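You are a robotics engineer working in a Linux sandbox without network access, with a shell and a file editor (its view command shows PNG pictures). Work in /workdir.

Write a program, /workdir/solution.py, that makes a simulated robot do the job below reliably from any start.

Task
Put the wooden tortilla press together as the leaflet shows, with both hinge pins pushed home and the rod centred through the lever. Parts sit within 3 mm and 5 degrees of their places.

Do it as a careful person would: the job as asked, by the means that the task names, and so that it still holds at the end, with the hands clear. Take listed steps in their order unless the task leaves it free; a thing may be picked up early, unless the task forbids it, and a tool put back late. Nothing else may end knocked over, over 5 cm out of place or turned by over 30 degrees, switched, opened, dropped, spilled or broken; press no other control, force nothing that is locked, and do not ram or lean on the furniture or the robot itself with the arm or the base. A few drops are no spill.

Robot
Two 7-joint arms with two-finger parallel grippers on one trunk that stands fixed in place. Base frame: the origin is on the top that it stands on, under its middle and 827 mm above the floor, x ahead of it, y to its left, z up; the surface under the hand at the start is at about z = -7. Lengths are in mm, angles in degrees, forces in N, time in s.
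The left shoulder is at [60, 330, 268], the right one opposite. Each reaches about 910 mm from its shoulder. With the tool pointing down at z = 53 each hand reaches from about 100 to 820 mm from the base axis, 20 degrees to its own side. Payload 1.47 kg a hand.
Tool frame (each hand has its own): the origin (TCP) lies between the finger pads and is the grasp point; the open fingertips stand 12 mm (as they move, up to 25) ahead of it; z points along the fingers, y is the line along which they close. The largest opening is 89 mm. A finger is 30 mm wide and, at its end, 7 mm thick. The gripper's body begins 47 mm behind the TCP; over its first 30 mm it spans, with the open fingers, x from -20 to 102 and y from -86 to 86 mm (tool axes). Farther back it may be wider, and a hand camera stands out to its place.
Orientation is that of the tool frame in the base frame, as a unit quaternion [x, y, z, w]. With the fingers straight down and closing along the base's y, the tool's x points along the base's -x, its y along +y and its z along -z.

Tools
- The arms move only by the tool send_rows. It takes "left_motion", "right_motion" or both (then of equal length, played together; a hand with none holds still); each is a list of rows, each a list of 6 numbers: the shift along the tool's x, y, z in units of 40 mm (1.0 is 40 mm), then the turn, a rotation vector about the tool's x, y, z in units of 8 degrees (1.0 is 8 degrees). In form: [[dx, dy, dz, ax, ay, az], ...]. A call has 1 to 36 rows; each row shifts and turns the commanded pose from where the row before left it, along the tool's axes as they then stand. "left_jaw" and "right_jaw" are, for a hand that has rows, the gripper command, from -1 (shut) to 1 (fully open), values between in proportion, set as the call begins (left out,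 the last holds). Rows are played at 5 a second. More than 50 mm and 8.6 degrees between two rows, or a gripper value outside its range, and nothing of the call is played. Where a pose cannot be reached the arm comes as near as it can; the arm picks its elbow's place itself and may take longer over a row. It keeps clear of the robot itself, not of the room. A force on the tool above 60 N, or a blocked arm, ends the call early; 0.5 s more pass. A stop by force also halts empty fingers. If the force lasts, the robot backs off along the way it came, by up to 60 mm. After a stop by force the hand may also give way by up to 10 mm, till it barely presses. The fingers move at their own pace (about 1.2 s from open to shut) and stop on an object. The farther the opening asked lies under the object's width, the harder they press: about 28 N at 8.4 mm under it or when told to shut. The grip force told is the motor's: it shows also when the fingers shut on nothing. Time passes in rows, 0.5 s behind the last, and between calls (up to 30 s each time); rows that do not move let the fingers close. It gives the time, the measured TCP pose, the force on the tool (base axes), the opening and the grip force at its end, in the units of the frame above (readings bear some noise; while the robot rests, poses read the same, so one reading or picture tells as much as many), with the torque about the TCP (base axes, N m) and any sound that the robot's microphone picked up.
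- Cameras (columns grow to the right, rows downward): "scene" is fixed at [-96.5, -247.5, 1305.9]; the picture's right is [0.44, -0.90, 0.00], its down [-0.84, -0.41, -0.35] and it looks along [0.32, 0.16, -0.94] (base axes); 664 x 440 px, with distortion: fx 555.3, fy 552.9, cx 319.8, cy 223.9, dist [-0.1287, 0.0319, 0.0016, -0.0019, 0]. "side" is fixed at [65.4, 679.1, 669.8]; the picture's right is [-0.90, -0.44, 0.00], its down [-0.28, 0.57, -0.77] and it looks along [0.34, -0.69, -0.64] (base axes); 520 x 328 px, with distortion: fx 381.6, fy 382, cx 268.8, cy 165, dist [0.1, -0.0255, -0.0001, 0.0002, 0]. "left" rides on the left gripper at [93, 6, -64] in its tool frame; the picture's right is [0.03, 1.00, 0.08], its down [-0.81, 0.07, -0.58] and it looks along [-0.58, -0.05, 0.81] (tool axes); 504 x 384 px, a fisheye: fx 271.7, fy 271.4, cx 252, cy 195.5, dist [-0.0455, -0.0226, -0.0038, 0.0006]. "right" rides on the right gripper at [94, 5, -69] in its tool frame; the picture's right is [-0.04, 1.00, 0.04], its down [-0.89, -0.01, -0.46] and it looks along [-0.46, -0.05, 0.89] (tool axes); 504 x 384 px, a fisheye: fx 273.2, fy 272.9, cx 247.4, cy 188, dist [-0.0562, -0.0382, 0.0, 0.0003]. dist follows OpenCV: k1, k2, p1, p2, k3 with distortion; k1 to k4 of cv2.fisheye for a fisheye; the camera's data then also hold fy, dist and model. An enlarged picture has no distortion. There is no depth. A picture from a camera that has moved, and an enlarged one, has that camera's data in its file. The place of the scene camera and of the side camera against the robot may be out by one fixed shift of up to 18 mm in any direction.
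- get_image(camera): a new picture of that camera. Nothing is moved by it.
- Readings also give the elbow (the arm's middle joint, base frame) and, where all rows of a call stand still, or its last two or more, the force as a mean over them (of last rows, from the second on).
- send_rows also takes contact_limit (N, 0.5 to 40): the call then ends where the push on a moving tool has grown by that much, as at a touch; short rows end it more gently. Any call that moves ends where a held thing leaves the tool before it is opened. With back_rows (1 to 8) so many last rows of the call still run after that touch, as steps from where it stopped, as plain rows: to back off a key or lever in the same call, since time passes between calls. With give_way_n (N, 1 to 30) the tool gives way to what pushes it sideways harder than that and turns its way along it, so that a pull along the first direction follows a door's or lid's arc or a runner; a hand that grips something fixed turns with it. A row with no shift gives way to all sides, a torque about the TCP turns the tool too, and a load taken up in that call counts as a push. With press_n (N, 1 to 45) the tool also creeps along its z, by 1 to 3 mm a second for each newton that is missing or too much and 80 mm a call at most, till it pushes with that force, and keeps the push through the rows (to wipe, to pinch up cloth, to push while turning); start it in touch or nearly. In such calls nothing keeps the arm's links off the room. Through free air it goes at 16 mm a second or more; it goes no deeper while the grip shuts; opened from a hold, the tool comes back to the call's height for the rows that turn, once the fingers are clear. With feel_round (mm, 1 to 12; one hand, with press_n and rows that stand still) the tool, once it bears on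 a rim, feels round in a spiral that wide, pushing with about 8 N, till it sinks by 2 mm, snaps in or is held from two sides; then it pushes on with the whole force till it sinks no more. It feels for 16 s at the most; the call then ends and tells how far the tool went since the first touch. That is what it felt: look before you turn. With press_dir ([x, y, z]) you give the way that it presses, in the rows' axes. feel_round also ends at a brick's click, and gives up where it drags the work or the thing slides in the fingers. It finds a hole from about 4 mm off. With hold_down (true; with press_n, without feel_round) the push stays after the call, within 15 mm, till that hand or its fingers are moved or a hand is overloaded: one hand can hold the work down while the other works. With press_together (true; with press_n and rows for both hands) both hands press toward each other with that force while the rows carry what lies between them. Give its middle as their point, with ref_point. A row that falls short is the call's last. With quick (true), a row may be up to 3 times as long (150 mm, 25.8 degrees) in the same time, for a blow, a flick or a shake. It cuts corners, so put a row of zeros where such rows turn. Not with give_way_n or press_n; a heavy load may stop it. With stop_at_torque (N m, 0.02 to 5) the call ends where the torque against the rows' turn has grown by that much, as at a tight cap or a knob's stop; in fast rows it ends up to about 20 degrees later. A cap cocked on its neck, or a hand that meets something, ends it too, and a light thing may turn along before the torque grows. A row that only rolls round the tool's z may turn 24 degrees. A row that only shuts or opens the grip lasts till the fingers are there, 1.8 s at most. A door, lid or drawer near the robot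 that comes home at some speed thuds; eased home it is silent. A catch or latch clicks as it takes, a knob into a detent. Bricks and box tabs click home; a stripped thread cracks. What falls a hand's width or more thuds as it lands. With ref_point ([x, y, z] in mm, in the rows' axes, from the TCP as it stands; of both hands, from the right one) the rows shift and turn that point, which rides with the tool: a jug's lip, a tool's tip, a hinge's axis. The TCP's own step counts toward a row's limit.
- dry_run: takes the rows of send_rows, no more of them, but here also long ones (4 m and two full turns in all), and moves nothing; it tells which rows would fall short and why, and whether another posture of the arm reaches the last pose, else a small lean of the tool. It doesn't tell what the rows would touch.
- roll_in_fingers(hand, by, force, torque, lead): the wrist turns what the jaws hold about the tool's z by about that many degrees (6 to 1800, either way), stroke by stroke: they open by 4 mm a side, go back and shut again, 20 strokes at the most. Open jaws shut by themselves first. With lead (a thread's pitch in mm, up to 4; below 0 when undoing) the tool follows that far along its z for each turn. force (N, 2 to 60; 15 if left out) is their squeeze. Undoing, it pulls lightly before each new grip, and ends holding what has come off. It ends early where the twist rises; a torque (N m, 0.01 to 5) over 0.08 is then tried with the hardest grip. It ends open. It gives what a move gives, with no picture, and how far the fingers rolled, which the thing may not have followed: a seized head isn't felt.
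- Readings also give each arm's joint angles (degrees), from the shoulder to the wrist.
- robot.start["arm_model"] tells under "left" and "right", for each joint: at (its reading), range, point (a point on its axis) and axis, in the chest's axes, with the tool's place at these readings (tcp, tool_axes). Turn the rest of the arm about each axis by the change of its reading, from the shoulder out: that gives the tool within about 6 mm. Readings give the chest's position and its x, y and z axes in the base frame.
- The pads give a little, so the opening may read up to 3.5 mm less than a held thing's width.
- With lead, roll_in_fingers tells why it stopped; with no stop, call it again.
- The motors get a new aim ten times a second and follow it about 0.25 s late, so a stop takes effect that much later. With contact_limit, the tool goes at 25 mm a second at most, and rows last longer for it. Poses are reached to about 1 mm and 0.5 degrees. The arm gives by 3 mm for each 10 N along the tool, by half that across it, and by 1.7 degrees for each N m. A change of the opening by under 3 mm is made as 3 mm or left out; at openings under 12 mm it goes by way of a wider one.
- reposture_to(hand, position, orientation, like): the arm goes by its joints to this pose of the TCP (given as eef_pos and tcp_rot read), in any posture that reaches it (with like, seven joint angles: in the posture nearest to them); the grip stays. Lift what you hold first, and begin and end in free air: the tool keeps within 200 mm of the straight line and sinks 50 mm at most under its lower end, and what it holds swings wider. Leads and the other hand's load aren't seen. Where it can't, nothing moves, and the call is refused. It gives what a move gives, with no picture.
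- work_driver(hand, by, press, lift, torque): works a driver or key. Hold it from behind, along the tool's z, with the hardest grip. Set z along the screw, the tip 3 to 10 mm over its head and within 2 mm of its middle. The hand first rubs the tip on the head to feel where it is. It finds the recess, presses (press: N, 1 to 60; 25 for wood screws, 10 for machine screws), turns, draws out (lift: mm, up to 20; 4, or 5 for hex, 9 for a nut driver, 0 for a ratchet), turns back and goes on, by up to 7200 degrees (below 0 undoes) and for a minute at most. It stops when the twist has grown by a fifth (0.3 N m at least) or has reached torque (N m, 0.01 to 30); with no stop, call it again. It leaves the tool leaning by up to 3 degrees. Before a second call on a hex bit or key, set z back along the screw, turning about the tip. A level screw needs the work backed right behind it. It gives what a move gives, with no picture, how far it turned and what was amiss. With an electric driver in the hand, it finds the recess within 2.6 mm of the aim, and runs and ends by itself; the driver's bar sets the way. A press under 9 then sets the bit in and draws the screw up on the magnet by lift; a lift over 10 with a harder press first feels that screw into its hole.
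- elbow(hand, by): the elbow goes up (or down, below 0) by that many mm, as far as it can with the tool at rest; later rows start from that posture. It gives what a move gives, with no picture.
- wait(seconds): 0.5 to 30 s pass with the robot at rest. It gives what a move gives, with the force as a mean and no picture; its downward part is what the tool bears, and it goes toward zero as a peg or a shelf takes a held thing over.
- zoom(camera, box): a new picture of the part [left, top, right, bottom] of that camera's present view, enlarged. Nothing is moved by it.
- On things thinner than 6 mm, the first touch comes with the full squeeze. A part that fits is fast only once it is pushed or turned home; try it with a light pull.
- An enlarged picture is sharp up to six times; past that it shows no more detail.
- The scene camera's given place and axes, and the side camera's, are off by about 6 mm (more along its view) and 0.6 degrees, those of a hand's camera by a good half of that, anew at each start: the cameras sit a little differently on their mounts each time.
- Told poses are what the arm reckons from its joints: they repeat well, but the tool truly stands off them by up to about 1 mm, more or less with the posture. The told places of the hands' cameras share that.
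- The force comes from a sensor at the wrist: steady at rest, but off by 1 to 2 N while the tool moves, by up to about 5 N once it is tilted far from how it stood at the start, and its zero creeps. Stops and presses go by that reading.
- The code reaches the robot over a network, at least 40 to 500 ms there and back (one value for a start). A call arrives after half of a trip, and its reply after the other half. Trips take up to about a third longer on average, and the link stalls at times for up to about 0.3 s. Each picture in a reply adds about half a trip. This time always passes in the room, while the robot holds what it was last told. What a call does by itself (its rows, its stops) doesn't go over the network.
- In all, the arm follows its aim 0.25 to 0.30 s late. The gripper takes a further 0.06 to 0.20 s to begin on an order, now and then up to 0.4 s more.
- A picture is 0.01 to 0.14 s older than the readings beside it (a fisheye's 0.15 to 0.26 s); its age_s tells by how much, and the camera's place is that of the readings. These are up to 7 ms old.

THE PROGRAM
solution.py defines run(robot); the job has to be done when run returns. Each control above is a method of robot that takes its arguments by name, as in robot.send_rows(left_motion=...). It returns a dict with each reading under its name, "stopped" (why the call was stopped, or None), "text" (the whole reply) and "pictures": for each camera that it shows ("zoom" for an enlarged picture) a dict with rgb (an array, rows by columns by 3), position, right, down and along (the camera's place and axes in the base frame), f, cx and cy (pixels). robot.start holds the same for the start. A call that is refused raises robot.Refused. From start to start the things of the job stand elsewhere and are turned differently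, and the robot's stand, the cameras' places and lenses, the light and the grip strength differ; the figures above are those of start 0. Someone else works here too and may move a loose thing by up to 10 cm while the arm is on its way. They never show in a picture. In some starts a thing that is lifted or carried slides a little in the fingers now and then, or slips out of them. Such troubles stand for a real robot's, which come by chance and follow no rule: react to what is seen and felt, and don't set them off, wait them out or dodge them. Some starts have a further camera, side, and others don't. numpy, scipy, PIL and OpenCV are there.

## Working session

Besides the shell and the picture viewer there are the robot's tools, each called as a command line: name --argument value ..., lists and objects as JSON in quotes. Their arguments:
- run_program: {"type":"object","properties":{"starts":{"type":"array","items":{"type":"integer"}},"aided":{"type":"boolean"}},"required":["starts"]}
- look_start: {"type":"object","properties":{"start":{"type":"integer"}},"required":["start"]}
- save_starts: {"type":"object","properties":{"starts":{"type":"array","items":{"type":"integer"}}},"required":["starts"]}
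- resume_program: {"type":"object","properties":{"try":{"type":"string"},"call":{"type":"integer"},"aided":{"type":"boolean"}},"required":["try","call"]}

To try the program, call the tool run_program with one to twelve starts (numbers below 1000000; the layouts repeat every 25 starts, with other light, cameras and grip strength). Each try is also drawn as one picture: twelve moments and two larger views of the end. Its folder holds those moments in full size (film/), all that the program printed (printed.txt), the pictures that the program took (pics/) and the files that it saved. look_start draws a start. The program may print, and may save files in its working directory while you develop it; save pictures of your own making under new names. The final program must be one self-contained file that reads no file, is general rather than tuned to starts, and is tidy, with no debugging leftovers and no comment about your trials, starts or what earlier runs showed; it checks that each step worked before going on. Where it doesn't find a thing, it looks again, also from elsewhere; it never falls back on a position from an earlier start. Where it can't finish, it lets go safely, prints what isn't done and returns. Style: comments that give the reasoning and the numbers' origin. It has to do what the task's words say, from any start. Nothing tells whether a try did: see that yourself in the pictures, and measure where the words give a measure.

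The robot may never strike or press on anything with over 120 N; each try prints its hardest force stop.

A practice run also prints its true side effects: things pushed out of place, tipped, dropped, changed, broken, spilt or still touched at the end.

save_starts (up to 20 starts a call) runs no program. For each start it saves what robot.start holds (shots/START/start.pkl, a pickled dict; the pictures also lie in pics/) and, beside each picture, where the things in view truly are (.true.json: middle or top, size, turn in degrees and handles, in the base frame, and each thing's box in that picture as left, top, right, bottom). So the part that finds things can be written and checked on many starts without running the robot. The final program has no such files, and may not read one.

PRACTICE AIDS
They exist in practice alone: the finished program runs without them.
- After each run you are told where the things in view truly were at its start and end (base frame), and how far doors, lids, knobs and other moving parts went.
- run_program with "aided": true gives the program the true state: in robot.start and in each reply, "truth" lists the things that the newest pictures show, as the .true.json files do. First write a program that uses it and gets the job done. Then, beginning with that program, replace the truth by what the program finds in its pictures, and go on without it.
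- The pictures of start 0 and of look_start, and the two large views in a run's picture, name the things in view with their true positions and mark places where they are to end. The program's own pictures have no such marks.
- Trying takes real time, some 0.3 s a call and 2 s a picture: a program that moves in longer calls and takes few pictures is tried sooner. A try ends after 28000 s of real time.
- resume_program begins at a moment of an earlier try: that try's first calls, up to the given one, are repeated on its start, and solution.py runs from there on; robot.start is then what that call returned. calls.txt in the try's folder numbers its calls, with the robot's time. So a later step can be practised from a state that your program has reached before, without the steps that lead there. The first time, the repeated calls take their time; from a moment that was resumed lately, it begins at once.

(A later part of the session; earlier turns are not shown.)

```bash
cd /workdir && cat seg.sh; ./seg.sh runs/027_start1 1236 1405 | cut -c1-190 | grep -v "glide" | head -40; echo; ./seg.sh runs/027_start28 950 1002 | cut -c1-190
```

```text
#!/bin/bash
awk -v a=$2 -v b=$3 '$1+0>=a && $1+0<=b' $1/log.txt | grep -v ${S:-swing} | sed 's/  */ /g; s/\[ /[/g; s/-0\. /0 /g; s/0\. /0 /g' | cut -c1-170
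1239 MOVE pin right 1.03 [434.99 -59.66 61.24] -> [366.11 -66.69 47.9 ] True lean 2 0 [-47.37 0 17.33] [-1. 0 -0.] 0
1251 jaws 0 0.0 22.8 [-0.5 0 -0.3] 574.8
1263 jaws 0 0.0 22.4 [1.1 -0.1 -0.3] 590.5
1264 TROUBLE Trouble('the other hand cannot hold the press')
1270 MOVE pin right 0.67 [434.99 -59.66 61.24] -> [366.11 -66.69 47.9 ] True lean 2 0 [-47.37 0 17.33] [-1. 0 -0.] 0
1270 jaws 0 0.0 23.1 [-0.2 -0.1 -0.2] 594.0
1270 jaws 0 0.0 23.1 [1.2 -0.1 -0.1] 592.9
1271 TROUBLE Trouble('the other hand cannot hold the press')
1277 MOVE pin right 0.84 [434.99 -59.66 61.24] -> [366.11 -66.69 47.9 ] True lean 2 0 [-47.37 0 17.33] [-1. 0 -0.] 0
1277 jaws 0 0.0 22.7 [-0.2 -0.2 0 ] 598.3
1277 jaws 0 0.0 22.0 [1.1 0 -0.2] 597.2
1278 TROUBLE Trouble('the other hand cannot hold the press')
1284 MOVE pin right 1.3 [434.99 -59.66 61.24] -> [366.11 -66.69 47.9 ] True lean 2 0 [-47.37 0 17.33] [-1. 0 -0.] 0
1284 jaws 0 0.0 22.5 [-0.4 -0.2 -0.4] 602.5
1284 jaws 0 0.0 22.5 [1. -0.1 -0.3] 601.5
1285 TROUBLE Trouble('the other hand cannot hold the press')
1291 MOVE pin right 1.18 [435.34 -64.13 60.65] -> [366.11 -66.69 47.9 ] True lean 15 15 [-47.37 4.49 16.74] [-1. 0 -0.] 0
1291 jaws 0 0.0 22.6 [-0.3 -0.3 -0.4] 606.8
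1295 jaws 0 0.0 22.3 [1.1 -0.1 -0.3] 605.8
1309 BRACE left [240.94 -77.68 91.53] 20
1324 press l 38 {'give_way_n': 2, 'hold_down': True} [3.4 -0.7 8.5 0.6 0.4 -0.3] F [1.7 1.4 38.7] None 626.4
1394 press l 1 {'give_way_n': 2} [0.5 7.9 -0.6 -1.2 0.8 0.7] F [1.3 -0.3 -0.1] None 645.8
1397 TROUBLE Trouble('no free way for the arm')
1404 MOVE tall post right 0.42 [487.05 -337.57 96.45] -> [306.42 146.44 62.27] True lean 0 0 [0 0 47.27] [0 -1. -0.] 35.554
1404 TROUBLE Trouble('no free way for the arm')

 957 glide r [0 0 96.7 0 0 0 ] err [0.18 -0.29 -0.79 0.1 0.07 0.19] F [0.7 -0.3 0 ] w 43.3 None 327.6
 960 refit plate 3 0.71 1.0 [-0.02 0.55 -0.39 -0.02 -0.01 0.02]
 960 pic 24
 962 glide r [0 -0.6 7.4 0 0 0 ] err [0.4 -0.8 -0.98 0.12 0.07 0.21] F [0.7 -0.6 0 ] w 43.3 None 330.5
 964 glide r [0 0 22.3 0 0 0 ] err [0.02 -0.05 -0.38 0.12 0.07 0.21] F [0.7 -0.5 0.3] w 43.3 None 332.3
 967 jaws 0 27.4 28.1 [1.4 -1.7 0.3] 333.9
 972 glide r [0 0.1 -127.2 0 0 0 ] err [0.15 -0.34 -0.69 0.11 0.23 0.21] F [0.9 -0.3 -3.3] w 30.4 None 336.0
 988 in hand plate 0.44 1.0 [-0.07 0.51 1.27 -0.01 -11.06 1.34]
 988 pic 25
 988 TROUBLE Trouble('the plate has turned in the fingers')
1000 glide r [0 0 -15.8 0 0 0 ] err [0.69 0.86 0.33 -0.02 0.25 -0.18] F [0.4 -0.1 -3.4] w 30.4 None 349.6
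1000 MOVE plate right 1.19 [253.98 283.31 57.57] -> [234.26 284.61 26.76] False lean 11 11 [-3.14 -19.54 30.8 ] [0.98 0.02 0.19] 0
1001 TROUBLE Trouble('no free way for the arm')
```

```bash
cd /workdir; cat src/a_geom.py
```

```text
import contextlib
import functools
import itertools
from collections import namedtuple

import cv2
import numpy as np
from numpy.linalg import inv
from scipy.ndimage import gaussian_filter1d, maximum_filter1d
from scipy.optimize import least_squares
from scipy.spatial.transform import Rotation

HANDS = ("left", "right")
X, Y, Z = np.eye(3)


# ---------------------------------------------------------------------------
# Poses: 4x4 matrices, lengths in mm, angles in degrees
# ---------------------------------------------------------------------------

def pose(axes=None, at=(0, 0, 0)):
    T = np.eye(4)
    if axes is not None:
        T[:3, :3] = axes
    T[:3, 3] = at
    return T


def shift(x=0.0, y=0.0, z=0.0):
    return pose(at=(x, y, z))


def turn(axis, degrees):
    return pose(Rotation.from_rotvec(np.asarray(axis) * np.radians(degrees)).as_matrix())


def nudge(step):
    """The pose of a shift (3 numbers) with a rotation vector in degrees (3 more)."""
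    return pose(Rotation.from_rotvec(np.radians(step[3:6])).as_matrix(), step[:3])


def carry(T, points):
    return np.asarray(points, float) @ T[:3, :3].T + T[:3, 3]


def unit(v):
    return v / np.maximum(np.linalg.norm(v, axis=-1, keepdims=True), 1e-9)


def offset(A, B):
    """The nudge that takes pose A to pose B, in A's axes."""
    D = inv(A) @ B
    return np.r_[D[:3, 3], np.degrees(Rotation.from_matrix(D[:3, :3]).as_rotvec())]


def gap(A, B):
    """Distance and angle between two poses."""
    d = offset(A, B)
    return np.linalg.norm(d[:3]), np.linalg.norm(d[3:])


def raised(T, by):
    return shift(z=by) @ T


def backed(T, by):
    """A tool pose drawn back as steeply upward as the plane of its pads allows."""
    _, y, z = T[:3, :3].T
    return pose(at=by * unit(Z - y[2] * y - y[2] ** 2 * z)) @ T


def angle(a, b):
    return np.degrees(np.arccos(np.clip(unit(a) @ unit(b), -1, 1)))


def ball(points, margin=0.0):
    """Middle and radius of a ball round some points."""
    middle = (points.min(0) + points.max(0)) / 2
    return middle, np.linalg.norm(points - middle, axis=1).max() + margin


def lean(T):
    """How far a tool pose points away from straight down."""
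    return angle(T[:3, 2], -Z)


DOWN = turn(Y, 180)  # the tool's axes with the fingers straight down
```

```bash
cd /workdir && S=glide ./seg.sh runs/027_start25 322 375 | grep -v -E "pic|refit|jaws" | head -30; echo; S=glide ./seg.sh runs/027_start9 1130 1320 | grep -v -E "pic|refit|jaws"| head -50
```

```text
 324 base alone 0.72 [0.01 0.05 -0.17 0 0 0 ]
 325 level 0.86 [-0.86 0.74 0 0 0 0.02] free 0.88 [-0.81 0.78 0.32 0.12 -0.19 0.05]
 325 SEEN short post [1.14 0 0.02]
 330 MOVE short post left 2.62 [289.31 -329.64 52.87] -> [447. -68.71 37.52] True lean 15 15 [0 -3.69 25.53] [0 -0.97 -0.26] 39.7504
 330 TROUBLE Trouble('no free way for the arm')
 336 MOVE short post left 2.62 [289.31 -329.64 52.87] -> [447. -68.71 37.52] True lean 15 15 [0 -3.69 25.53] [0 -0.97 -0.26] 39.7504
 336 TROUBLE Trouble('no free way for the arm')
 340 MOVE short post left 2.74 [289.31 -329.64 52.87] -> [447. -68.71 37.52] True lean 15 15 [0 -3.69 25.53] [0 -0.97 -0.26] 39.7504
 340 TROUBLE Trouble('no free way for the arm')
 345 MOVE short post left 2.87 [289.31 -329.64 52.87] -> [447. -68.71 37.52] True lean 15 15 [0 -3.69 25.53] [0 0.97 0.26] 39.7504
 345 TROUBLE Trouble('no free way for the arm')
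 349 MOVE short post left 2.72 [289.31 -329.64 52.87] -> [447. -68.71 37.52] True lean 15 15 [0 -3.69 25.53] [0 0.97 0.26] 39.7504
 349 TROUBLE Trouble('no free way for the arm')
 353 MOVE short post left 2.89 [289.31 -329.64 52.87] -> [447. -68.71 37.52] True lean 15 15 [0 -3.69 25.53] [0 0.97 0.26] 39.7504
 353 TROUBLE Trouble('no free way for the arm')
 357 MOVE short post right 2.91 [297.23 -337.01 53.93] -> [447. -68.71 37.52] True lean 30 30 [0 7.13 26.59] [0 0.87 -0.5 ] 39.7504
 358 swing right [423. -62. 154.] [36. 2. 0 128. 0 50 -141.] from [25. 50 17. 56. 0 91. -139.] 192.4
 364 swing right [525. -72. 157.] [2. 33. 30 87. -5. 81. -145.] from [32. 2. 5. 128. 0 50 -140.] 196.7
 370 base alone 0.83 [0.02 -0.04 0.04 0 0 0.04]
 371 swing right [480 -148. 183.] [4. 16. 23. 104. -7. 80 -94.] from [2. 33. 30 87. -5. 81. -145.] 200.3
 374 swing right [423. -229. 191.] [6. -1. 15. 122. -9. 77. -43.] from [6. 16. 21. 104. -7. 80 -95.] 203.4

1136 press r 1 {'give_way_n': 2} [2.2 -8.2 -1.3 1.7 0.6 -0.5] F [0.2 -0.5 0.6] None 513.9
1139 TROUBLE Trouble('no free way for the arm')
1142 MOVE pin left 0.87 [376.89 151.52 58.74] -> [314.49 144.03 40.45] True lean 0 0 [-46.49 0 17.33] [-1. 0 -0.] 0
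1143 TROUBLE Trouble('no free way for the arm')
1147 MOVE pin left 1.03 [376.89 151.52 58.74] -> [314.49 144.03 40.45] True lean 0 0 [-46.49 0 17.33] [-1. 0 -0.] 0
1147 TROUBLE Trouble('no free way for the arm')
1152 MOVE pin left 1.5 [376.89 151.52 58.74] -> [314.49 144.03 40.45] True lean 0 0 [-46.49 0 17.33] [-1. 0 -0.] 0
1152 TROUBLE Trouble('no free way for the arm')
1157 MOVE pin left 0.79 [377.43 147.07 58.15] -> [314.49 144.03 40.45] True lean 15 15 [-46.49 4.49 16.74] [-1. 0 -0.] 0
1157 TROUBLE Trouble('no free way for the arm')
1161 MOVE pin left 0.95 [376.89 151.52 58.74] -> [314.49 144.03 40.45] True lean 0 0 [-46.49 0 17.33] [-1. 0 -0.] 0
1161 TROUBLE Trouble('no free way for the arm')
1166 MOVE pin left 1.23 [376.89 151.52 58.74] -> [314.49 144.03 40.45] True lean 0 0 [-46.49 0 17.33] [-1. 0 -0.] 0
1166 TROUBLE Trouble('no free way for the arm')
1172 MOVE pin right 1.42 [376.89 151.52 58.74] -> [314.49 144.03 40.45] True lean 0 0 [-46.49 0 17.33] [1. 0 -0.] 0
1172 swing left [323. 633. 222.] [-54. -8. 3. 125. 5. 69. 14.] from [21. -9. 6. 138. 10 64. 28.] 535.3
1176 swing left [-229. 675. 290.] [-130 -6. 0 113. 0 73. 0.] from [-52. -8. 1. 125. 5. 69. 14.] 539.9
1179 swing right [384. 152. 151.] [43. 26. 15. 96. -8. 59. -126.] from [60 3. 20 128. -25. 48. -90.] 536.4
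1184 TROUBLE Trouble('the other hand cannot hold the press')
1189 MOVE pin left 1.36 [377.43 147.07 58.15] -> [314.49 144.03 40.45] True lean 15 15 [-46.49 4.49 16.74] [-1. 0 -0.] 0
1189 swing right [475. -645. 228.] [-44. 10 8. 104. -4. 66. -63.] from [43. 26. 16. 96. -8. 59. -126.] 548.1
1194 swing right [-229. -675. 290.] [-130 -6. 0 113. 0 73. -0.] from [-42. 10 6. 104. -3. 66. -64.] 551.5
1197 swing left [327. 650 223.] [-52. -6. 5. 123. -6. 68. 24.] from [-124. -6. -6. 113. -1. 73. 1.] 547.0
1200 swing left [384. 148. 155.] [20 -6. 15. 135. -11. 61. 48.] from [-56. -6. 9. 123. -6. 68. 24.] 556.5
1205 TROUBLE Trouble('the other hand cannot hold the press')
1211 MOVE pin left 1.26 [376.89 151.52 58.74] -> [314.49 144.03 40.45] True lean 0 0 [-46.49 0 17.33] [-1. 0 -0.] 0
1211 swing left [384. 152. 151.] [29. -13. 0 144. 0 49. 36.] from [17. -6. 18. 134. -10 62. 48.] 561.4
1214 swing right [464. -617. 268.] [-34. -9. 5. 126. -24. 46. -36.] from [-125. -5. -5. 113. 0 73. 0.] 562.5
1220 swing right [540 -184. 259.] [11. -11. 10 135. -32. 32. -57.] from [-37. -9. 7. 127. -24. 46. -36.] 568.5
1222 swing right [356. 17. 232.] [41. -19. 12. 147. -37. 26. -60.] from [11. -12. 10 135. -32. 32. -57.] 570.3
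1226 swing right [192. 124. 161.] [55. -7. 15. 148. -54. 7. -65.] from [41. -19. 13. 147. -37. 26. -60.] 572.5
1228 BRACE right [192.49 123.68 84.13] 35
1246 press r 38 {'give_way_n': 2, 'hold_down': True} [2.2 -6.4 7.2 -3.8 1.1 1.6] F [0.8 -1.8 37.1] None 581.9
1313 press r 1 {'give_way_n': 2} [2.3 -2.9 -4.9 1.2 1. 0.3] F [-0.1 0.5 0.4] None 600.7
1315 TROUBLE Trouble('no free way for the arm')
```

```bash
cd /workdir && cat src/b_shapes.py; cat dev/base.py
```

```text
# ---------------------------------------------------------------------------
# Shapes
# ---------------------------------------------------------------------------

def box(x, y, z):
    """Low and high corner; each extent is (low, high), or one number for +- that much."""
    return np.array([(-e, e) if np.isscalar(e) else sorted(e) for e in (x, y, z)], float).T


def dots(start, end, spacing=1.2):
    """Points along a line, short of its ends, with the line's direction."""
    start, end = np.array(start, float), np.array(end, float)
    count = max(2, int(np.linalg.norm(end - start) / spacing) - 1)
    points = np.linspace(start, end, count + 2)[1:-1]
    return np.c_[points, np.tile(unit(end - start), (count, 1))]


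def dabs(scale, stripes):
    """Rows of point and paint along stripes of (paint, start, end)."""
    return np.array([(*p, paint) for paint, *ends in stripes for p in np.linspace(*ends, 12) * scale]).reshape(-1, 4)


def box_distance(points, boxes):
    """Signed distance of each point to the nearest of some boxes."""
    out = np.abs(points[..., None, :] - boxes.mean(1)) - (boxes[:, 1] - boxes[:, 0]) / 2
    return (np.linalg.norm(np.maximum(out, 0), axis=-1) + np.minimum(out.max(-1), 0)).min(-1)


def behind(points, eye, boxes):
    """Which points some boxes hide from the eye."""
    way = eye - points
    way = np.where(np.abs(way) < 1e-9, 1e-9, way)
    t = (boxes[None] - points[:, None, None]) / way[:, None, None]
    enter, leave = t.min(2).max(2), t.max(2).min(2)
    return ((enter < leave) & (leave > 0) & (enter < 1)).any(1)


def placed(T, boxes):
    """Boxes at a pose as solids: for each its middle and its three half edges."""
    half = (boxes[:, 1] - boxes[:, 0]) / 2
    return np.concatenate([carry(T, boxes.mean(1))[:, None], half[:, :, None] * T[:3, :3].T], 1)


def extent(solids, way=Z):
    """The least and the most that solids reach along a direction."""
    along = solids @ way
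    half = np.abs(along[:, 1:]).sum(1)
    return (along[:, 0] - half).min(), (along[:, 0] + half).max()


def clearance(A, B, enough=30.0):
    """The gap between two sets of solids by the separating-axis test, below 0 in overlap."""
    apart = np.abs(A[:, None, 0] - B[:, 0]) - np.abs(A[:, None, 1:]).sum(2) - np.abs(B[:, 1:]).sum(1)
    i, j = np.nonzero(apart.max(2) < enough)
    if not len(i):
        return enough
    edges = np.concatenate([A[i, 1:], B[j, 1:]], 1)
    crossed = np.cross(edges[:, :3, None], edges[:, None, 3:]).reshape(-1, 9, 3)
    axes = unit(np.concatenate([edges, crossed], 1) + 1e-6)
    gaps = np.abs(axes @ (A[i, 0] - B[j, 0])[..., None])[..., 0] - np.abs(axes @ edges.transpose(0, 2, 1)).sum(2)
    return min(enough, gaps.max(1).min())


class Joinery:
    """A shape made of boxes. `bores` run along x: (half length, y, z, radius). `mortises`
    are flat boxes that mark rectangular openings in a top face."""

    ROUNDING = 1.0  # radius of the wood's edges

    def __init__(self, scale, boxes, bores=(), mortises=(), stripes=()):
        self.boxes, self.paint = np.array(boxes) * scale, dabs(scale, stripes)
        creases = np.vstack([self._creases(b) for b in self.boxes])
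        found = [creases[:, :6]]
        for low, high in np.array(mortises).reshape(-1, 2, 3) * scale:
            corners = [low, (high[0], *low[1:]), high, (low[0], *high[1:])]
            found += [dots(corners[i - 1], corners[i], 0.6) for i in range(4)]
        phi = np.radians(np.arange(0, 360, 10))
        for half, y, z, radius in np.array(bores).reshape(-1, 4) * scale:
            for x in (-half, half):
                found.append(np.c_[0 * phi + x, y + radius * np.cos(phi), z + radius * np.sin(phi),
                                   0 * phi, -np.sin(phi), np.cos(phi)])
        self.lines = np.vstack(found)
        self.bulges = np.pad(creases[:, 6:], ((0, len(self.lines) - len(creases)), (0, 0)))
        self.cores = self.boxes + (0.29 * self.ROUNDING + 0.02) * np.array([[1], [-1]])

    def _creases(self, corners):
        """A box's edges, less the stretches where it merges with another: round a real
        crease one or three of the four quadrants are wood. The crown of a rounded edge lies
        0.29 radii inside both faces; the last columns lead from its centre to that crown."""
        found = []
        for axis, first, second in itertools.product(range(3), (0, 1), (0, 1)):
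            u, v = (axis + 1) % 3, (axis + 2) % 3
            ends, outward = corners.copy(), np.zeros(3)
            ends[:, u], ends[:, v] = corners[first, u], corners[second, v]
            outward[[u, v]] = 2 * first - 1, 2 * second - 1
            line = dots(*ends)
            filled = sum(box_distance(line[:, :3] + a * np.eye(3)[u] + b * np.eye(3)[v], self.boxes) < 0
                         for a in (-0.1, 0.1) for b in (-0.1, 0.1))
            outward = np.outer(filled == 1, self.ROUNDING * outward)
            found.append(np.c_[line[:, :3] - 0.29 * outward, line[:, 3:], 0.71 * outward][filled % 2 == 1])
        return np.vstack(found)

    def outline(self, eye):
        """Rows of point and direction for the edges seen from the eye. Against the
        background a rounded edge shows where the sight line grazes it."""
        seen = ~behind(self.lines[:, :3], eye, self.cores)
        lines, bulges = self.lines[seen], self.bulges[seen]
        normals = unit(np.cross(eye - lines[:, :3], lines[:, 3:]))
        out = (normals * bulges).sum(1, keepdims=True)
        lines[:, :3] += (np.abs(out) > 0.6 * self.ROUNDING) * (np.sign(out) * self.ROUNDING * normals - bulges)
        return lines


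class Turned:
    """A shape turned about x, from its profile of (x, radius)."""

    def __init__(self, scale, profile, boxes, stripes):
        self.profile = np.array(profile, float) * scale
        self.boxes, self.paint = np.array(boxes) * scale, dabs(scale, stripes)

    def outline(self, eye):
        """The silhouette: where each cone of the profile turns away from the eye, and the
        arcs of the rims that join those lines."""
        away, bearing = np.hypot(eye[1], eye[2]), np.arctan2(eye[2], eye[1])
        steps = np.diff(self.profile, axis=0)
        x, radius = self.profile[:-1].T
        facing = (radius + steps[:, 1] / np.maximum(steps[:, 0], 1e-6) * (eye[0] - x)) / away
        limb = np.arccos(np.clip(facing, -1, 1))
        found = [np.empty((0, 6))]
        for i, side in itertools.product(range(len(steps)), (-1, 1)):
            phi = bearing + side * limb[i]
            if abs(facing[i]) < 1:
                found.append(dots(*[(a, r * np.cos(phi), r * np.sin(phi))
                                    for a, r in self.profile[i:i + 2]], 0.7))
            if i:
                count = int(abs(limb[i] - limb[i - 1]) * radius[i] / 0.5)
                arc = bearing + side * np.linspace(limb[i - 1], limb[i], count + 2)[1:-1]
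                found.append(np.c_[0 * arc + x[i], radius[i] * np.cos(arc), radius[i] * np.sin(arc),
                                   0 * arc, -np.sin(arc), np.cos(arc)])
        lines = np.vstack(found)
        ray = lines[:, None, :3] + unit(eye - lines[:, :3])[:, None] * np.arange(1, 60, 2.0)[:, None]
        skin = np.interp(ray[..., 0], *self.profile.T, left=0, right=0)
        return lines[(np.hypot(ray[..., 1], ray[..., 2]) > skin - 0.2).all(1)]


class Blocks:
    """A shape that is only ever in the way."""

    def __init__(self, boxes):
        self.boxes = np.array(boxes)


class Lines:
    """Edges that are always in sight."""

    paint = dabs(1, ())

    def __init__(self, segments):
        self.lines = np.vstack([dots(a, b, 0.5) for a, b in segments])

    def outline(self, eye):
        return self.lines


class Thing:
    """A shape at a pose."""

    def __init__(self, kind, shape, T):
        self.kind, self.shape, self.T = kind, shape, T

    def at(self, T):
        return Thing(self.kind, self.shape, T)

    def solids(self):
        return placed(self.T, self.shape.boxes)

    def hides(self, points, eye):
        back = inv(self.T)
        return behind(carry(back, points), carry(back, eye), self.shape.boxes + [[0.3], [-0.3]])


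class Group:
    """Several things as one shape, in the frame of the first."""

    paint = dabs(1, ())

    def __init__(self, things):
        self.things = [t.at(inv(things[0].T) @ t.T) for t in things]

    def outline(self, eye):
        found = []
        for thing in self.things:
            lines = thing.shape.outline(carry(inv(thing.T), eye))
            lines = np.c_[carry(thing.T, lines[:, :3]), lines[:, 3:] @ thing.T[:3, :3].T]
            found.append(lines[~hidden(lines[:, :3], eye, [t for t in self.things if t is not thing])])
        return np.vstack(found)


def hidden(points, eye, things):
    """Which points some things hide. The sight lines begin 2 mm toward the eye, or a
    thing's own support would hide its foot."""
    lifted = points + 2 * unit(eye - points)
    found = np.zeros(len(points), bool)
    for thing in things:
        found |= thing.hides(lifted, eye)
    return found


RED, GREY = 0, 1
ROUND, FLAT = ("pin", "rod"), ("plate", "lever")
CRADLES = np.array([280, -130, 14])  # the middle of the rod in its cradles, on the board


@functools.cache
def make_shapes(s):
    """The press's parts, measured in enlarged pictures. A kit's sizes all go with one
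    factor s (1 for a 270 mm base). In the finished press all parts have the base's axes:
    x across, y toward the hinge, z up. Each origin is the middle of the part's extent."""
    return {
        "base": Joinery(s, [box(90, 135, 15)], mortises=[
            box((side * a, side * b), y, (15, 15)) for side in (-1, 1)
            for a, b, y in ((59.6, 76.4, (100.1, 120.9)), (16.3, 29.2, (-124.5, -99.4)))]),
        "short post": Joinery(s, [box(12, 17, (-6, 24)), box(8, 10, (-22, -6)), box(6, 8, (-24, -22))],
                              [(12, 0, 7.3, 4.6)]),
        "tall post": Joinery(s, [box(10, 17, (-28, 46)), box(6, 12, (-44, -28)), box(4, 10, (-46, -44))],
                             [(10, 0, 29.4, 4.6)]),
        "plate": Joinery(s, [box(80, (-104.5, 65), (-23, 1)), box(55, (65, 104.5), (-23, 1)),
                             box(60, (-34.5, -6.5), (1, 23))], [(55, 89.6, -9.7, 4.6)]),
        # The lever's bore counts fourfold, since it alone tells on which side the lever lies.
        "lever": Joinery(s, [box(11.5, (-123.5, 49), 11), box(10.7, (49, 122.7), 10.2)],
                         4 * [(11.5, -110, 0, 4.5)], stripes=[(RED, (0, 53, 10), (0, 119, 10))]),
        "pin": Turned(s, [(-32.8, 0), (-32.8, 5.9), (-31.9, 8), (-29.8, 8.85), (-15.6, 8.85), (-15.6, 3.92),
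                          (29.8, 3.92), (32.8, 1.8), (32.8, 0)],
                      [box((-32.8, -15.6), 9, 9), box((-15.6, 32.8), 4, 4)],
                      [(RED, (-31.8, 0, 0), (-16.6, 0, 0)), (GREY, (-10, 0, 0), (29, 0, 0))]),
        "rod": Turned(s, [(-47, 0), (-47, 1.8), (-44, 3.92), (44, 3.92), (47, 1.8), (47, 0)],
                      [box(47, 4, 4)], [(GREY, (-44, 0, 0), (44, 0, 0))]),
        # The board's top is its z = 0; on it are fixed four sockets and four cradles.
        "board": Joinery(s, [box(390, 165, (-10, 0))] + [
            box(wide, deep, (0, high)) + (x, y, 0) for xs, y, wide, deep, high in (
                ((240, 325), 115, 15.5, 17.5, 15), ((240, 325), 25, 13.5, 19.5, 15),
                ((250, 310), -130, 4, 11, 15), ((270,), -60, 4, 11, 10), ((-240,), 135, 4, 11, 10))
            for x in xs]),
        # An A3 sheet: x along its foot, y up its face.
        "leaflet": Joinery(1, [box(210, (0, 297), (-2, 0))], stripes=[
            (GREY, (side * 205, 5, 0), end) for side in (-1, 1) for end in ((0, 5, 0), (side * 205, 80, 0))]),
        "leaflet's stand": Blocks([box(210, (0, 297), (-130, 0))]),
    }


def upright(kind, T):
    """A pose, rolled about the part's axis as far as that makes no difference, so that its z points upward."""
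    if kind == "lever":
        return max(T, T @ turn(Y, 180), key=lambda rolled: rolled[2, 2] - rolled[2, 0])
    return T @ turn(X, np.degrees(np.arctan2(-T[2, 1], T[2, 2]))) if kind in ROUND else T


def resting_poses(kind, shape, every=False):
    """How a part can lie on the plane z = 0, up to a turn about z. Poses that only differ
    by the part's symmetry are left out unless `every` is set."""
    if kind == "pin":  # on its head's rim and its tip
        return [shift(z=0.8 * shape.profile[:, 1].max()) @ turn(Y, 6.2)]
    turns = [pose()] + [turn(Y, 90)] * (kind == "lever")
    if "post" in kind:
        turns += [turn(X, 180)] + [turn(axis, by) for axis in (X, Y) for by in (90, -90)[:1 + every]]
    return [raised(T, -extent(placed(T, shape.boxes))[0]) for T in turns]


def leaning_poses(kind, shape):
    """How a part that has fallen against something can stand on the plane z = 0: tilted from
    its resting poses, in steps that lift one end by 20 mm."""
    for rest in resting_poses(kind, shape):
        tilts = []
        for axis, way in ((X, Y), (Y, X)):
            step = min(25, np.degrees(20 / np.ptp(extent(placed(rest, shape.boxes), way))))
            most = 5 * (way is X) if kind in ROUND else min(3, int(45 / step))
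            tilts.append([turn(axis, k * step) for k in range(-most, most + 1)])
        for roll, pitch in itertools.product(*tilts):
            yield raised(pitch @ roll @ rest, -extent(placed(pitch @ roll @ rest, shape.boxes))[0])


def fingertip(width):
    """How far the fingertips stand ahead of the TCP: they swing on 52 mm links that are
    upright at an opening of 20 mm."""
    return 25.3 - 52 + np.sqrt(52 ** 2 - (width / 2 - 10) ** 2)


def finger_boxes(width):
    """Pads, their backing, and the links up to the gripper's body, in the tool frame."""
    w, tip = width / 2, fingertip(width)
    return np.array([b for side in (-1, 1) for b in (
        box(15.3, (side * w, side * (w + 7.5)), (tip - 39, tip)),
        box(8, (side * w, side * (w + 15)), (tip - 45, tip - 9)),
        box(14, (side * w, side * (w + 17)), (tip - 75, tip - 39)),
        box(8, (side * w, side * (w + 28)), (tip - 80, tip - 46)),
        box(8, (side * w, side * min(w + 51, 87)), (tip - 90, tip - 56)))])


def gripper_in_sight(T, width):
    """What a hand's camera can see of its own gripper."""
    return Thing("gripper", Blocks([*(finger_boxes(width) + [[-0.7], [0.7]]), box((-20, 32), 51, (-90, -46))]), T)


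def open_finger_outline(width):
    """The open fingers' silhouette as a hand camera sees it (tool frame), fitted once
    together with views of the base from many sides."""
    def at(x, y, z, side):
        return x, side * (width / 2 + y), z
    return Lines([(at(*a, side), at(*b, side)) for side in (-1, 1) for a, b in (
        ((15, 7.77, 8.5), (15, 7.77, 1.5)), ((6.88, 14.82, -1.5), (6.88, 14.82, -17.5)),
        ((10, 0.86, 12.18), (-10, 0.86, 12.18)), ((-16.36, 0.86, 7.5), (-16.36, 0.86, -12.5)),
        ((14.18, 2.4, 11.66), (14.18, 7.2, 11.66)))])
import pickle,sys,json,glob,time,os
os.environ['OMP_NUM_THREADS']='1';os.environ['OPENBLAS_NUM_THREADS']='1'
sys.path.insert(0,'/workdir');from mont import mont
for f in sorted(glob.glob('/workdir/src/[a-y]_*.py')): exec(compile(open(f).read(),f,'exec'))
np.set_printoptions(suppress=True,linewidth=170,precision=2)
I4=np.eye(4)
def readT(r,h): return pose(Rotation.from_quat(r[h+'_tcp_rot']).as_matrix(),r[h+'_eef_pos'])
KIND={'press base':'base','short hinge post':'short post','tall lever post':'tall post','hinge pin':'pin','pressing plate':'plate','press lever':'lever','lever rod':'rod','tortilla press board':'board','tortilla press leaflet':'leaflet'}
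def load(st,verbose=False):
    D=pickle.load(open(f'/workdir/runs/010_start{st}/data.pkl','rb'));d=D['data'];out=[]
    for h in HANDS:
        E=[e for e in d if e['h']==h]
        Ms=[inv(readT(e['read'],h))@camera_pose(e['pic']) for e in E]
        M0=Ms[0]@nudge(np.mean([offset(Ms[0],M) for M in Ms],0))
        F=[View(e['pic'],M0) for e in E if e['tag']=='finger']
        T,sc,*_=fit(open_finger_outline(88.7),I4,F,freedom(I4,M0,[2.5,2.5,5],[.3,.3,.3]),tolerance=.25)
        T,sc,*_=fit(open_finger_outline(88.7),T,F,freedom(I4,M0,[.5,.5,1],[1,1,1]),tolerance=.2,search=False)
        M=inv(T)@M0
        if verbose: print(st,h,offset(M0,M),round(sc,2))
        P=carry(T,list(itertools.product((-8,0,8),(-44.3,44.3),(-15,-5,5))));cast=np.median(np.vstack([v.sample(v.pixels(P))[v.shows(P)] for v in F]),0)*(0,1,1)
        for e in E:
            tool=camera_pose(e['pic'])@inv(M0);v=View(e['pic'],tool@M,[gripper_in_sight(tool,88.7)],cast);v.tag=e['tag'];v.h=h;out.append(v)
    truth=json.load(open(f'/workdir/shots/{st}/pics/000_scene.true.json'))['things']
    return out,truth
def overlay(v,things,others=(),k=1):
    im=cv2.resize((255*(v.rgb/255.)**0.75).astype('u1'),None,fx=k,fy=k,interpolation=cv2.INTER_CUBIC)
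    for t in things:
        L=carry(t.T,t.shape.outline(carry(inv(t.T),v.T[:3,3]))[:,:3]);L=L[v.shows(L,[o for o in others if o is not t])]
        for u in np.round((v.pixels(L)+.5)*k-.5).astype(int): im[u[1],u[0]]=(0,255,0)
    return im
def loadf(run,n):
    D=pickle.load(open(f'/workdir/runs/{run}/f{n:03d}.pkl','rb'));SH=make_shapes(D['scale']);V=[]
    for v in D['views']:
        V.append(View(dict(rgb=cv2.imdecode(v['rgb'],1),f=v['f'],cx=v['c'][0]+.5,cy=v['c'][1]+.5),v['T'],[Thing(k,Blocks(b),T) for k,b,T in v['near']],v.get('cast',0.)))
    mk=lambda L:[Thing(k,SH.get(k,SH["leaflet's stand" if k=='stand' else 'base']),T) for k,T in L]
    return V,mk(D['things']),mk(D['others']),D['scale']
```

```bash
cd /workdir && cat src/e_detect.py
```

```text
# ---------------------------------------------------------------------------
# Finding things on the table
# ---------------------------------------------------------------------------

class Chart:
    """Views from above, merged into one map for each height: only what really is at that
    height coincides in all of them. A map's layers are edges of eight directions, red and steel."""

    CELL = 2.0
    CORNER, CELLS = np.array([40.0, -520.0]), np.array([380, 520])  # all that the hands can reach

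    def __init__(self, views):
        self.maps = {}
        self.sheets = [self._sheet(view) for view in views]

    def _sheet(self, view):
        """A view's layers on the plane z = 0, and a last one that tells where it sees anything."""
        eye, ray = view.T[:3, 3], view.T[:3, :3] @ np.r_[(len(view.rgb) / 2 - view.centre) / view.f, 1]
        corner = (eye - ray * eye[2] / ray[2])[:2] - 330
        grid = np.dstack([*(np.mgrid[:660, :660] + corner[:, None, None]), np.zeros((660, 660))])
        image = view.sample(view.pixels(grid))
        steepness = []
        for blur in (2.4, 0.8):
            dx, dy = np.gradient(cv2.GaussianBlur(image, None, blur), axis=(0, 1))
            steepness.append(np.sqrt((dx ** 2 + dy ** 2).sum(2)))
        sharp = np.maximum(steepness[1] - steepness[0], 0) ** 2
        doubled = np.arctan2(*(cv2.GaussianBlur(a.sum(2), None, 1.2) for a in (-2 * dx * dy, dy ** 2 - dx ** 2)))
        layers = [sharp / (sharp + 0.02 ** 2) * np.maximum(np.cos(doubled - k * np.pi / 4), 0) ** 2 for k in range(8)]
        layers = [cv2.dilate(layer, np.ones((3, 3))) for layer in layers] + list(np.moveaxis(paints(image), 2, 0))
        layers = np.dstack([cv2.GaussianBlur(a, None, 1.0) - cv2.blur(a, (41, 41)) for a in layers])[::2, ::2]
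        seen = view.shows(grid[3::6, 3::6].reshape(-1, 3)).reshape(110, 110).astype(np.float32)
        seen = cv2.resize(cv2.erode(seen, np.ones((3, 3))), (330, 330))[..., None]
        return eye, corner, (100 * np.dstack([layers * seen, seen])).astype(np.int16)

    def map(self, z):
        """The layers at a height, in percent."""
        z = 4 * round(z / 4)
        if z not in self.maps:
            total = 0
            for eye, corner, sheet in self.sheets:
                spread = eye[2] / (eye[2] - z)
                x, y = (eye[:2] + (self.CORNER - eye[:2]) * spread - corner) / self.CELL
                total += cv2.warpAffine(sheet, np.array([[spread, 0, y], [0, spread, x]]), self.CELLS[::-1],
                                        flags=cv2.INTER_LINEAR | cv2.WARP_INVERSE_MAP)
            # Where few views agree that counts for less.
            self.maps[z] = np.moveaxis(total[..., :-1] / (total[..., -1:] / np.float32(100) + 0.7), 2, 0).astype(np.int8, "C")
        return self.maps[z]

    def places(self, shape, rest, count):
        """The likeliest (merit, pose) of a shape, turned about z and shifted from its pose `rest`."""
        lines = shape.outline(carry(inv(rest), rest[:3, 3] + 400 * Z))
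        lines = lines[carry(rest, lines[:, :3])[:, 2] < 160]  # higher up the views hardly overlap
        lines = lines[np.linspace(0, len(lines) - 1, int(np.clip(len(lines) / 8, 40, 120))).astype(int)]
        ways = lines[:, 3:] @ rest[:3, :3].T
        points, bearings = carry(rest, lines[:, :3]), np.degrees(np.arctan2(ways[:, 1], ways[:, 0]))
        spots, paint = painted(shape, rest)
        points = np.r_[points, spots]
        maps = [self.map(z) for z in points[:, 2]]
        best, yaws = np.zeros(self.CELLS, np.int16), np.zeros(self.CELLS)
        radius = max(np.linalg.norm(points[:, :2], axis=1).max(), 25)
        for yaw in np.arange(0, 360, np.degrees(4 / radius)):  # steps of 4 mm at the rim
            cells = np.round(carry(turn(Z, yaw), points)[:, :2] / self.CELL).astype(int)
            (x0, y0), (x1, y1) = (-cells.min(0)).clip(0), self.CELLS - cells.max(0).clip(0)
            if x0 < x1 and y0 < y1:
                total = np.zeros((x1 - x0, y1 - y0), np.int16)
                directions = np.round((bearings + yaw) / 22.5).astype(int) % 8
                for layers, (x, y), k in zip(maps, cells, np.r_[directions, 8 + paint]):
                    total += layers[k, x0 + x:x1 + x, y0 + y:y1 + y]
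                better = total > best[x0:x1, y0:y1]
                best[x0:x1, y0:y1][better], yaws[x0:x1, y0:y1][better] = total[better], yaw
        peaks = np.argwhere((best == cv2.dilate(best, np.ones((7, 7)))) & (best > 0))
        peaks = peaks[np.argsort(-best[tuple(peaks.T)])[:count]]
        return [(best[x, y] / len(points), shift(*(self.CORNER + self.CELL * np.array([x, y]))) @ turn(Z, yaws[x, y]) @ rest)
                for x, y in peaks]


KIT = {"plate": 1, "lever": 1, "pin": 2, "rod": 1, "tall post": 2, "short post": 2}  # the plainest to see first


class Stocktaking:
    """Puts on the bench what some views from above show. The chart proposes places, a fit in
    the views themselves decides, and what has been found rules out its room for the rest."""

    SEEN = 0.3  # from so far off, things score less than FOUND

    def __init__(self, bench, overviews):
        self.bench, self.overviews, self.views = bench, overviews, sum(overviews, [])
        self.chart = Chart(self.views)

    def reconcile(self, shape, T, size=0.0):
        """The arms disagree by up to 2 mm, which a fit in the views of both takes for 3 mm of height.
        So fit a shape in each overview alone, and shift the views till it is in one place in all."""
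        fits = [(fit(shape, T, views, freedom(T, pose(), (2, 2, 3), (0, 0, 0.4), size), tolerance=0.7), views)
                for views in self.overviews]
        note("  reconcile", *[(round(f.score, 2), round(f.size, 4), f.T[:3, 3]) for f, _ in fits])  # dev
        fits = [(found, views) for found, views in fits if found.score > FOUND]
        if not fits:
            return T, 1.0
        T = T @ nudge(np.mean([offset(T, found.T) for found, _ in fits], 0))
        for found, views in fits:
            for view in views:
                change = pose(at=(T - found.T)[:3, 3])
                view.T, view.near = change @ view.T, [thing.at(change @ thing.T) for thing in view.near]
        self.chart = Chart(self.views)
        return T, np.mean([found.size for found, _ in fits])

    def fitted(self, shape, T, kind, size=0.0, leaning=False):
        points = carry(T, shape.outline(carry(inv(T), T[:3, 3] + 400 * Z))[::9, :3])
        shares = np.array([view.shows(points).mean() for view in self.views])
        views = [self.views[i] for i in np.argsort(-shares)[:None if kind == "board" else 8] if shares[i]]
        spin = 170 / np.ptp(points, axis=0).max()
        flat = freedom(T, pose(), (2.5, 2.5, 0.7 + 1.5 * size), (0, 0, max(spin, 0.5)), size)
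        others = self.bench.things(self.bench.press if kind == "base" else ())
        if kind == "leaflet":
            return fit(shape, T, views, freedom(T, T, (8, 2, 2), (2, 1, 1)), others, tolerance=1.2)
        if leaning:
            T = fit(shape, T, views, freedom(T, pose(), 3, min(2.5 * spin, 8)), others, tolerance=0.9, most=120).T
            return fit(shape, T, views, freedom(T, pose(), 1.5, min(spin, 4)), others, tolerance=0.9, most=120)
        if kind in ROUND:  # which may lie across an edge
            return fit_firmly(shape, T, views, flat, freedom(T, pose(), 3, 1.5 * spin), others, tolerance=0.9, most=120)
        return fit(shape, T, views, flat, others, tolerance=0.9, most=120 if "post" in kind else 260)

    def likeliest(self, shape, rests, count):
        places = [place for rest in rests for place in self.chart.places(shape, rest, count)]
        return [T for _, T in sorted(places, key=lambda place: -place[0])]

    def sized(self, kind, guesses, doubt):
        """The best fit from some guesses of pose and of the kit's size, and the size by that fit."""
        found, s = max(((self.fitted(make_shapes(s)[kind], T, kind, doubt), s) for T, s in guesses),
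                       key=lambda pair: pair[0].score)
        note("  sized", kind, round(found.score, 2), s * found.size, found.T[:3, 3])  # dev
        return found, round(s * found.size, 4)

    def size_up(self):
        """The base tells the table's height, which is within 1 cm of z = -7, and the kit's size;
        the board, being three times as long, then tells that size better."""
        bench = self.bench
        guesses = sorted(((*place, s) for s in np.arange(0.9, 1.09, 0.03) for z in (10, 18, 26)
                          for place in self.chart.places(make_shapes(s)["base"], shift(z=z), 1)), key=lambda g: -g[0])
        base, s = self.sized("base", [(T, s) for _, T, s in guesses[:3]], 1.5)
        base, s = self.sized("base", [(base.T @ turn(Z, flip), s + more) for flip in (0, 180) for more in (-0.01, 0, 0.01)], 0.7)
        if base.score < self.SEEN:
            return False
        place, size = self.reconcile(make_shapes(s)["base"], base.T, 0.5)
        s = round(s * size, 4)
        board, board_size = self.sized("board", [(T, s + more) for more in (-0.006, 0, 0.006) for T in self.likeliest(
            make_shapes(s + more)["board"], [shift(z=place[2, 3] - 15 * s)], 1)], 0.3)
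        s = board_size if board.score > FOUND else s
        bench.scale, bench.shapes, bench.table = s, make_shapes(s), place[2, 3] - 25 * s
        bench.press = [Thing("base", bench.shapes["base"], place)]
        return True

    def find_press(self):
        bench, shape = self.bench, Group(self.bench.press)
        guesses = [bench.base.T] + self.likeliest(shape, [shift(z=bench.base.T[2, 3])], 3)
        found = max((self.fitted(shape, T, "base") for T in guesses), key=lambda f: f.score)
        note("  press", round(found.score, 2), offset(bench.base.T, found.T))  # dev
        if found.score > self.SEEN:
            bench.put_press(self.reconcile(shape, found.T)[0])
        return found.score > self.SEEN

    def can_lie(self, thing):
        """Whether a thing is borne by something and not inside anything; the board's sockets and cradles
        are hollow. The leaflet's margin looks just like the rod, which therefore has to be clear of it."""
        def gap_to(own, kinds, boxes=None):
            solids = [t.solids()[:boxes] for t in self.bench.things() if t.kind in kinds]
            return clearance(own, np.concatenate(solids)) if solids else np.inf

        whole = thing.solids()
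        bottom = extent(whole)[0]
        level = thing.kind not in ROUND and np.abs(thing.T[2, :3]).max() > 0.9995  # then its middle must be borne
        foot = placed(shift(*thing.T[:2, 3], bottom), box(3, 3, (0, 1))[None]) if level else whole
        return min(bottom - self.bench.table, gap_to(foot, ("board", "base", *KIT))) < 4 \
            and min(bottom - self.bench.table, gap_to(whole, ("board",), 1), gap_to(whole, ("base", "stand", *KIT))) > -4 \
            and (thing.kind != "rod" or gap_to(whole, ("stand",)) > 12)

    def guesses(self, kind, leaning):
        """Where a thing may be: in one of its seats, or on the table or on something flat."""
        bench, shape = self.bench, self.bench.shapes[kind]
        board = bench.table + 10 * bench.scale
        if kind == "board":
            return self.likeliest(shape, [shift(z=board)], 2)
        if kind == "leaflet":  # leaning back, away from the robot
            return [T for T in self.likeliest(shape, [shift(z=bench.table) @ turn(X, 63)], 60) if T[0, 1] > 0.3][:8]
        levels = [bench.table, board] + [t.T[2, 3] + t.shape.boxes[0, 1, 2] for t in bench.things()
                                         if t.kind in ("base", "plate")]
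        levels += [board + 15 * bench.scale] * leaning  # on the sockets
        levels += [extent(t.solids())[1] for t in bench.things() if (t.kind, kind) == ("plate", "lever")]
        rests = [raised(T, z) for T in (leaning_poses if leaning else resting_poses)(kind, shape) for z in levels]
        rests += [shift(z=board + CRADLES[2] * bench.scale)] * (kind == "rod")
        lying = (T for T in self.likeliest(shape, rests, 30) if self.can_lie(Thing(kind, shape, T)))
        seats = [bench.base.T @ seat.T for seat in bench.seats() if seat.kind == kind]
        if kind in ROUND:
            seats = [lengthwise(shape, T @ shift(x), self.views, bench.things()) for T in seats for x in (-40, 40)]
        return seats + list(itertools.islice(lying, 30 if leaning or "post" in kind else 12))

    def candidates(self, kind, leaning=False):
        """The things of a kind that the views bear out, each with its merit; most real ones have over 1."""
        bench, shape = self.bench, self.bench.shapes[kind]
        for T in self.guesses(kind, leaning):
            found = self.fitted(shape, T, kind, leaning=leaning)
            thing = Thing(kind, shape, upright(kind, found.T))
            possible = kind not in KIT or self.can_lie(thing) or any(bench.engaged(thing, s) for s in bench.seats())
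            if possible and found.score > self.SEEN and found.paint > PAINTED:
                refuted = any(t.kind == kind and gap(t.T, found.T)[0] < 5 for t in bench.phantoms)
                # A shadow can look just like the rod, but it does not lie in the cradles.
                cradled = any(np.linalg.norm(carry(t.T, CRADLES * bench.scale) - found.T[:3, 3]) < 20
                              for t in bench.fixed if (t.kind, kind) == ("board", "rod"))
                # With more freedom, a shape fits better by chance too.
                merit = found.score + found.worse_half + (found.paint - 1) / 2 - 0.2 * leaning
                thing.why = round(found.score, 2), round(found.worse_half, 2), round(found.paint, 2), leaning  # dev
                yield merit + cradled - 2 * refuted, thing

    def find(self, kind, wanted):
        """Put up to so many things of a kind on the bench; tells whether all were found."""
        bench, candidates, chosen = self.bench, [], []
        for leaning in (False, True)[:1 + (kind in KIT)]:
            if sum(merit > 1 for merit, _ in chosen) >= wanted:
                break
            candidates, chosen = candidates + list(self.candidates(kind, leaning)), []
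            for merit, thing in sorted(candidates, key=lambda candidate: -candidate[0]):
                if all(t.kind != kind or gap(t.T, thing.T)[0] > 15 for t in bench.press + [t for _, t in chosen]):
                    chosen.append((merit, thing))
        for k, (merit, thing) in enumerate(chosen[:wanted + 1]): note("  cand", kind, wanted - k, round(merit, 2), *thing.why, thing.T[:3, 3], thing.T[2, :3])  # dev
        for _, thing in chosen[:wanted]:
            (bench.loose if kind in KIT else bench.fixed).append(thing)
            bench.fixed += [Thing("stand", bench.shapes["leaflet's stand"], thing.T)] * (kind == "leaflet")
        return len(chosen) >= wanted

    def run(self):
        """Gives the kinds of things that were not found."""
        bench = self.bench
        bench.fixed, bench.loose = [], []
        if not (self.find_press() if bench.press else self.size_up()):
            return ["base"]
        return [kind for kind, count in {"board": 1, "leaflet": 1, **KIT}.items()
                if not self.find(kind, count - sum(t.kind == kind for t in bench.press))]
```

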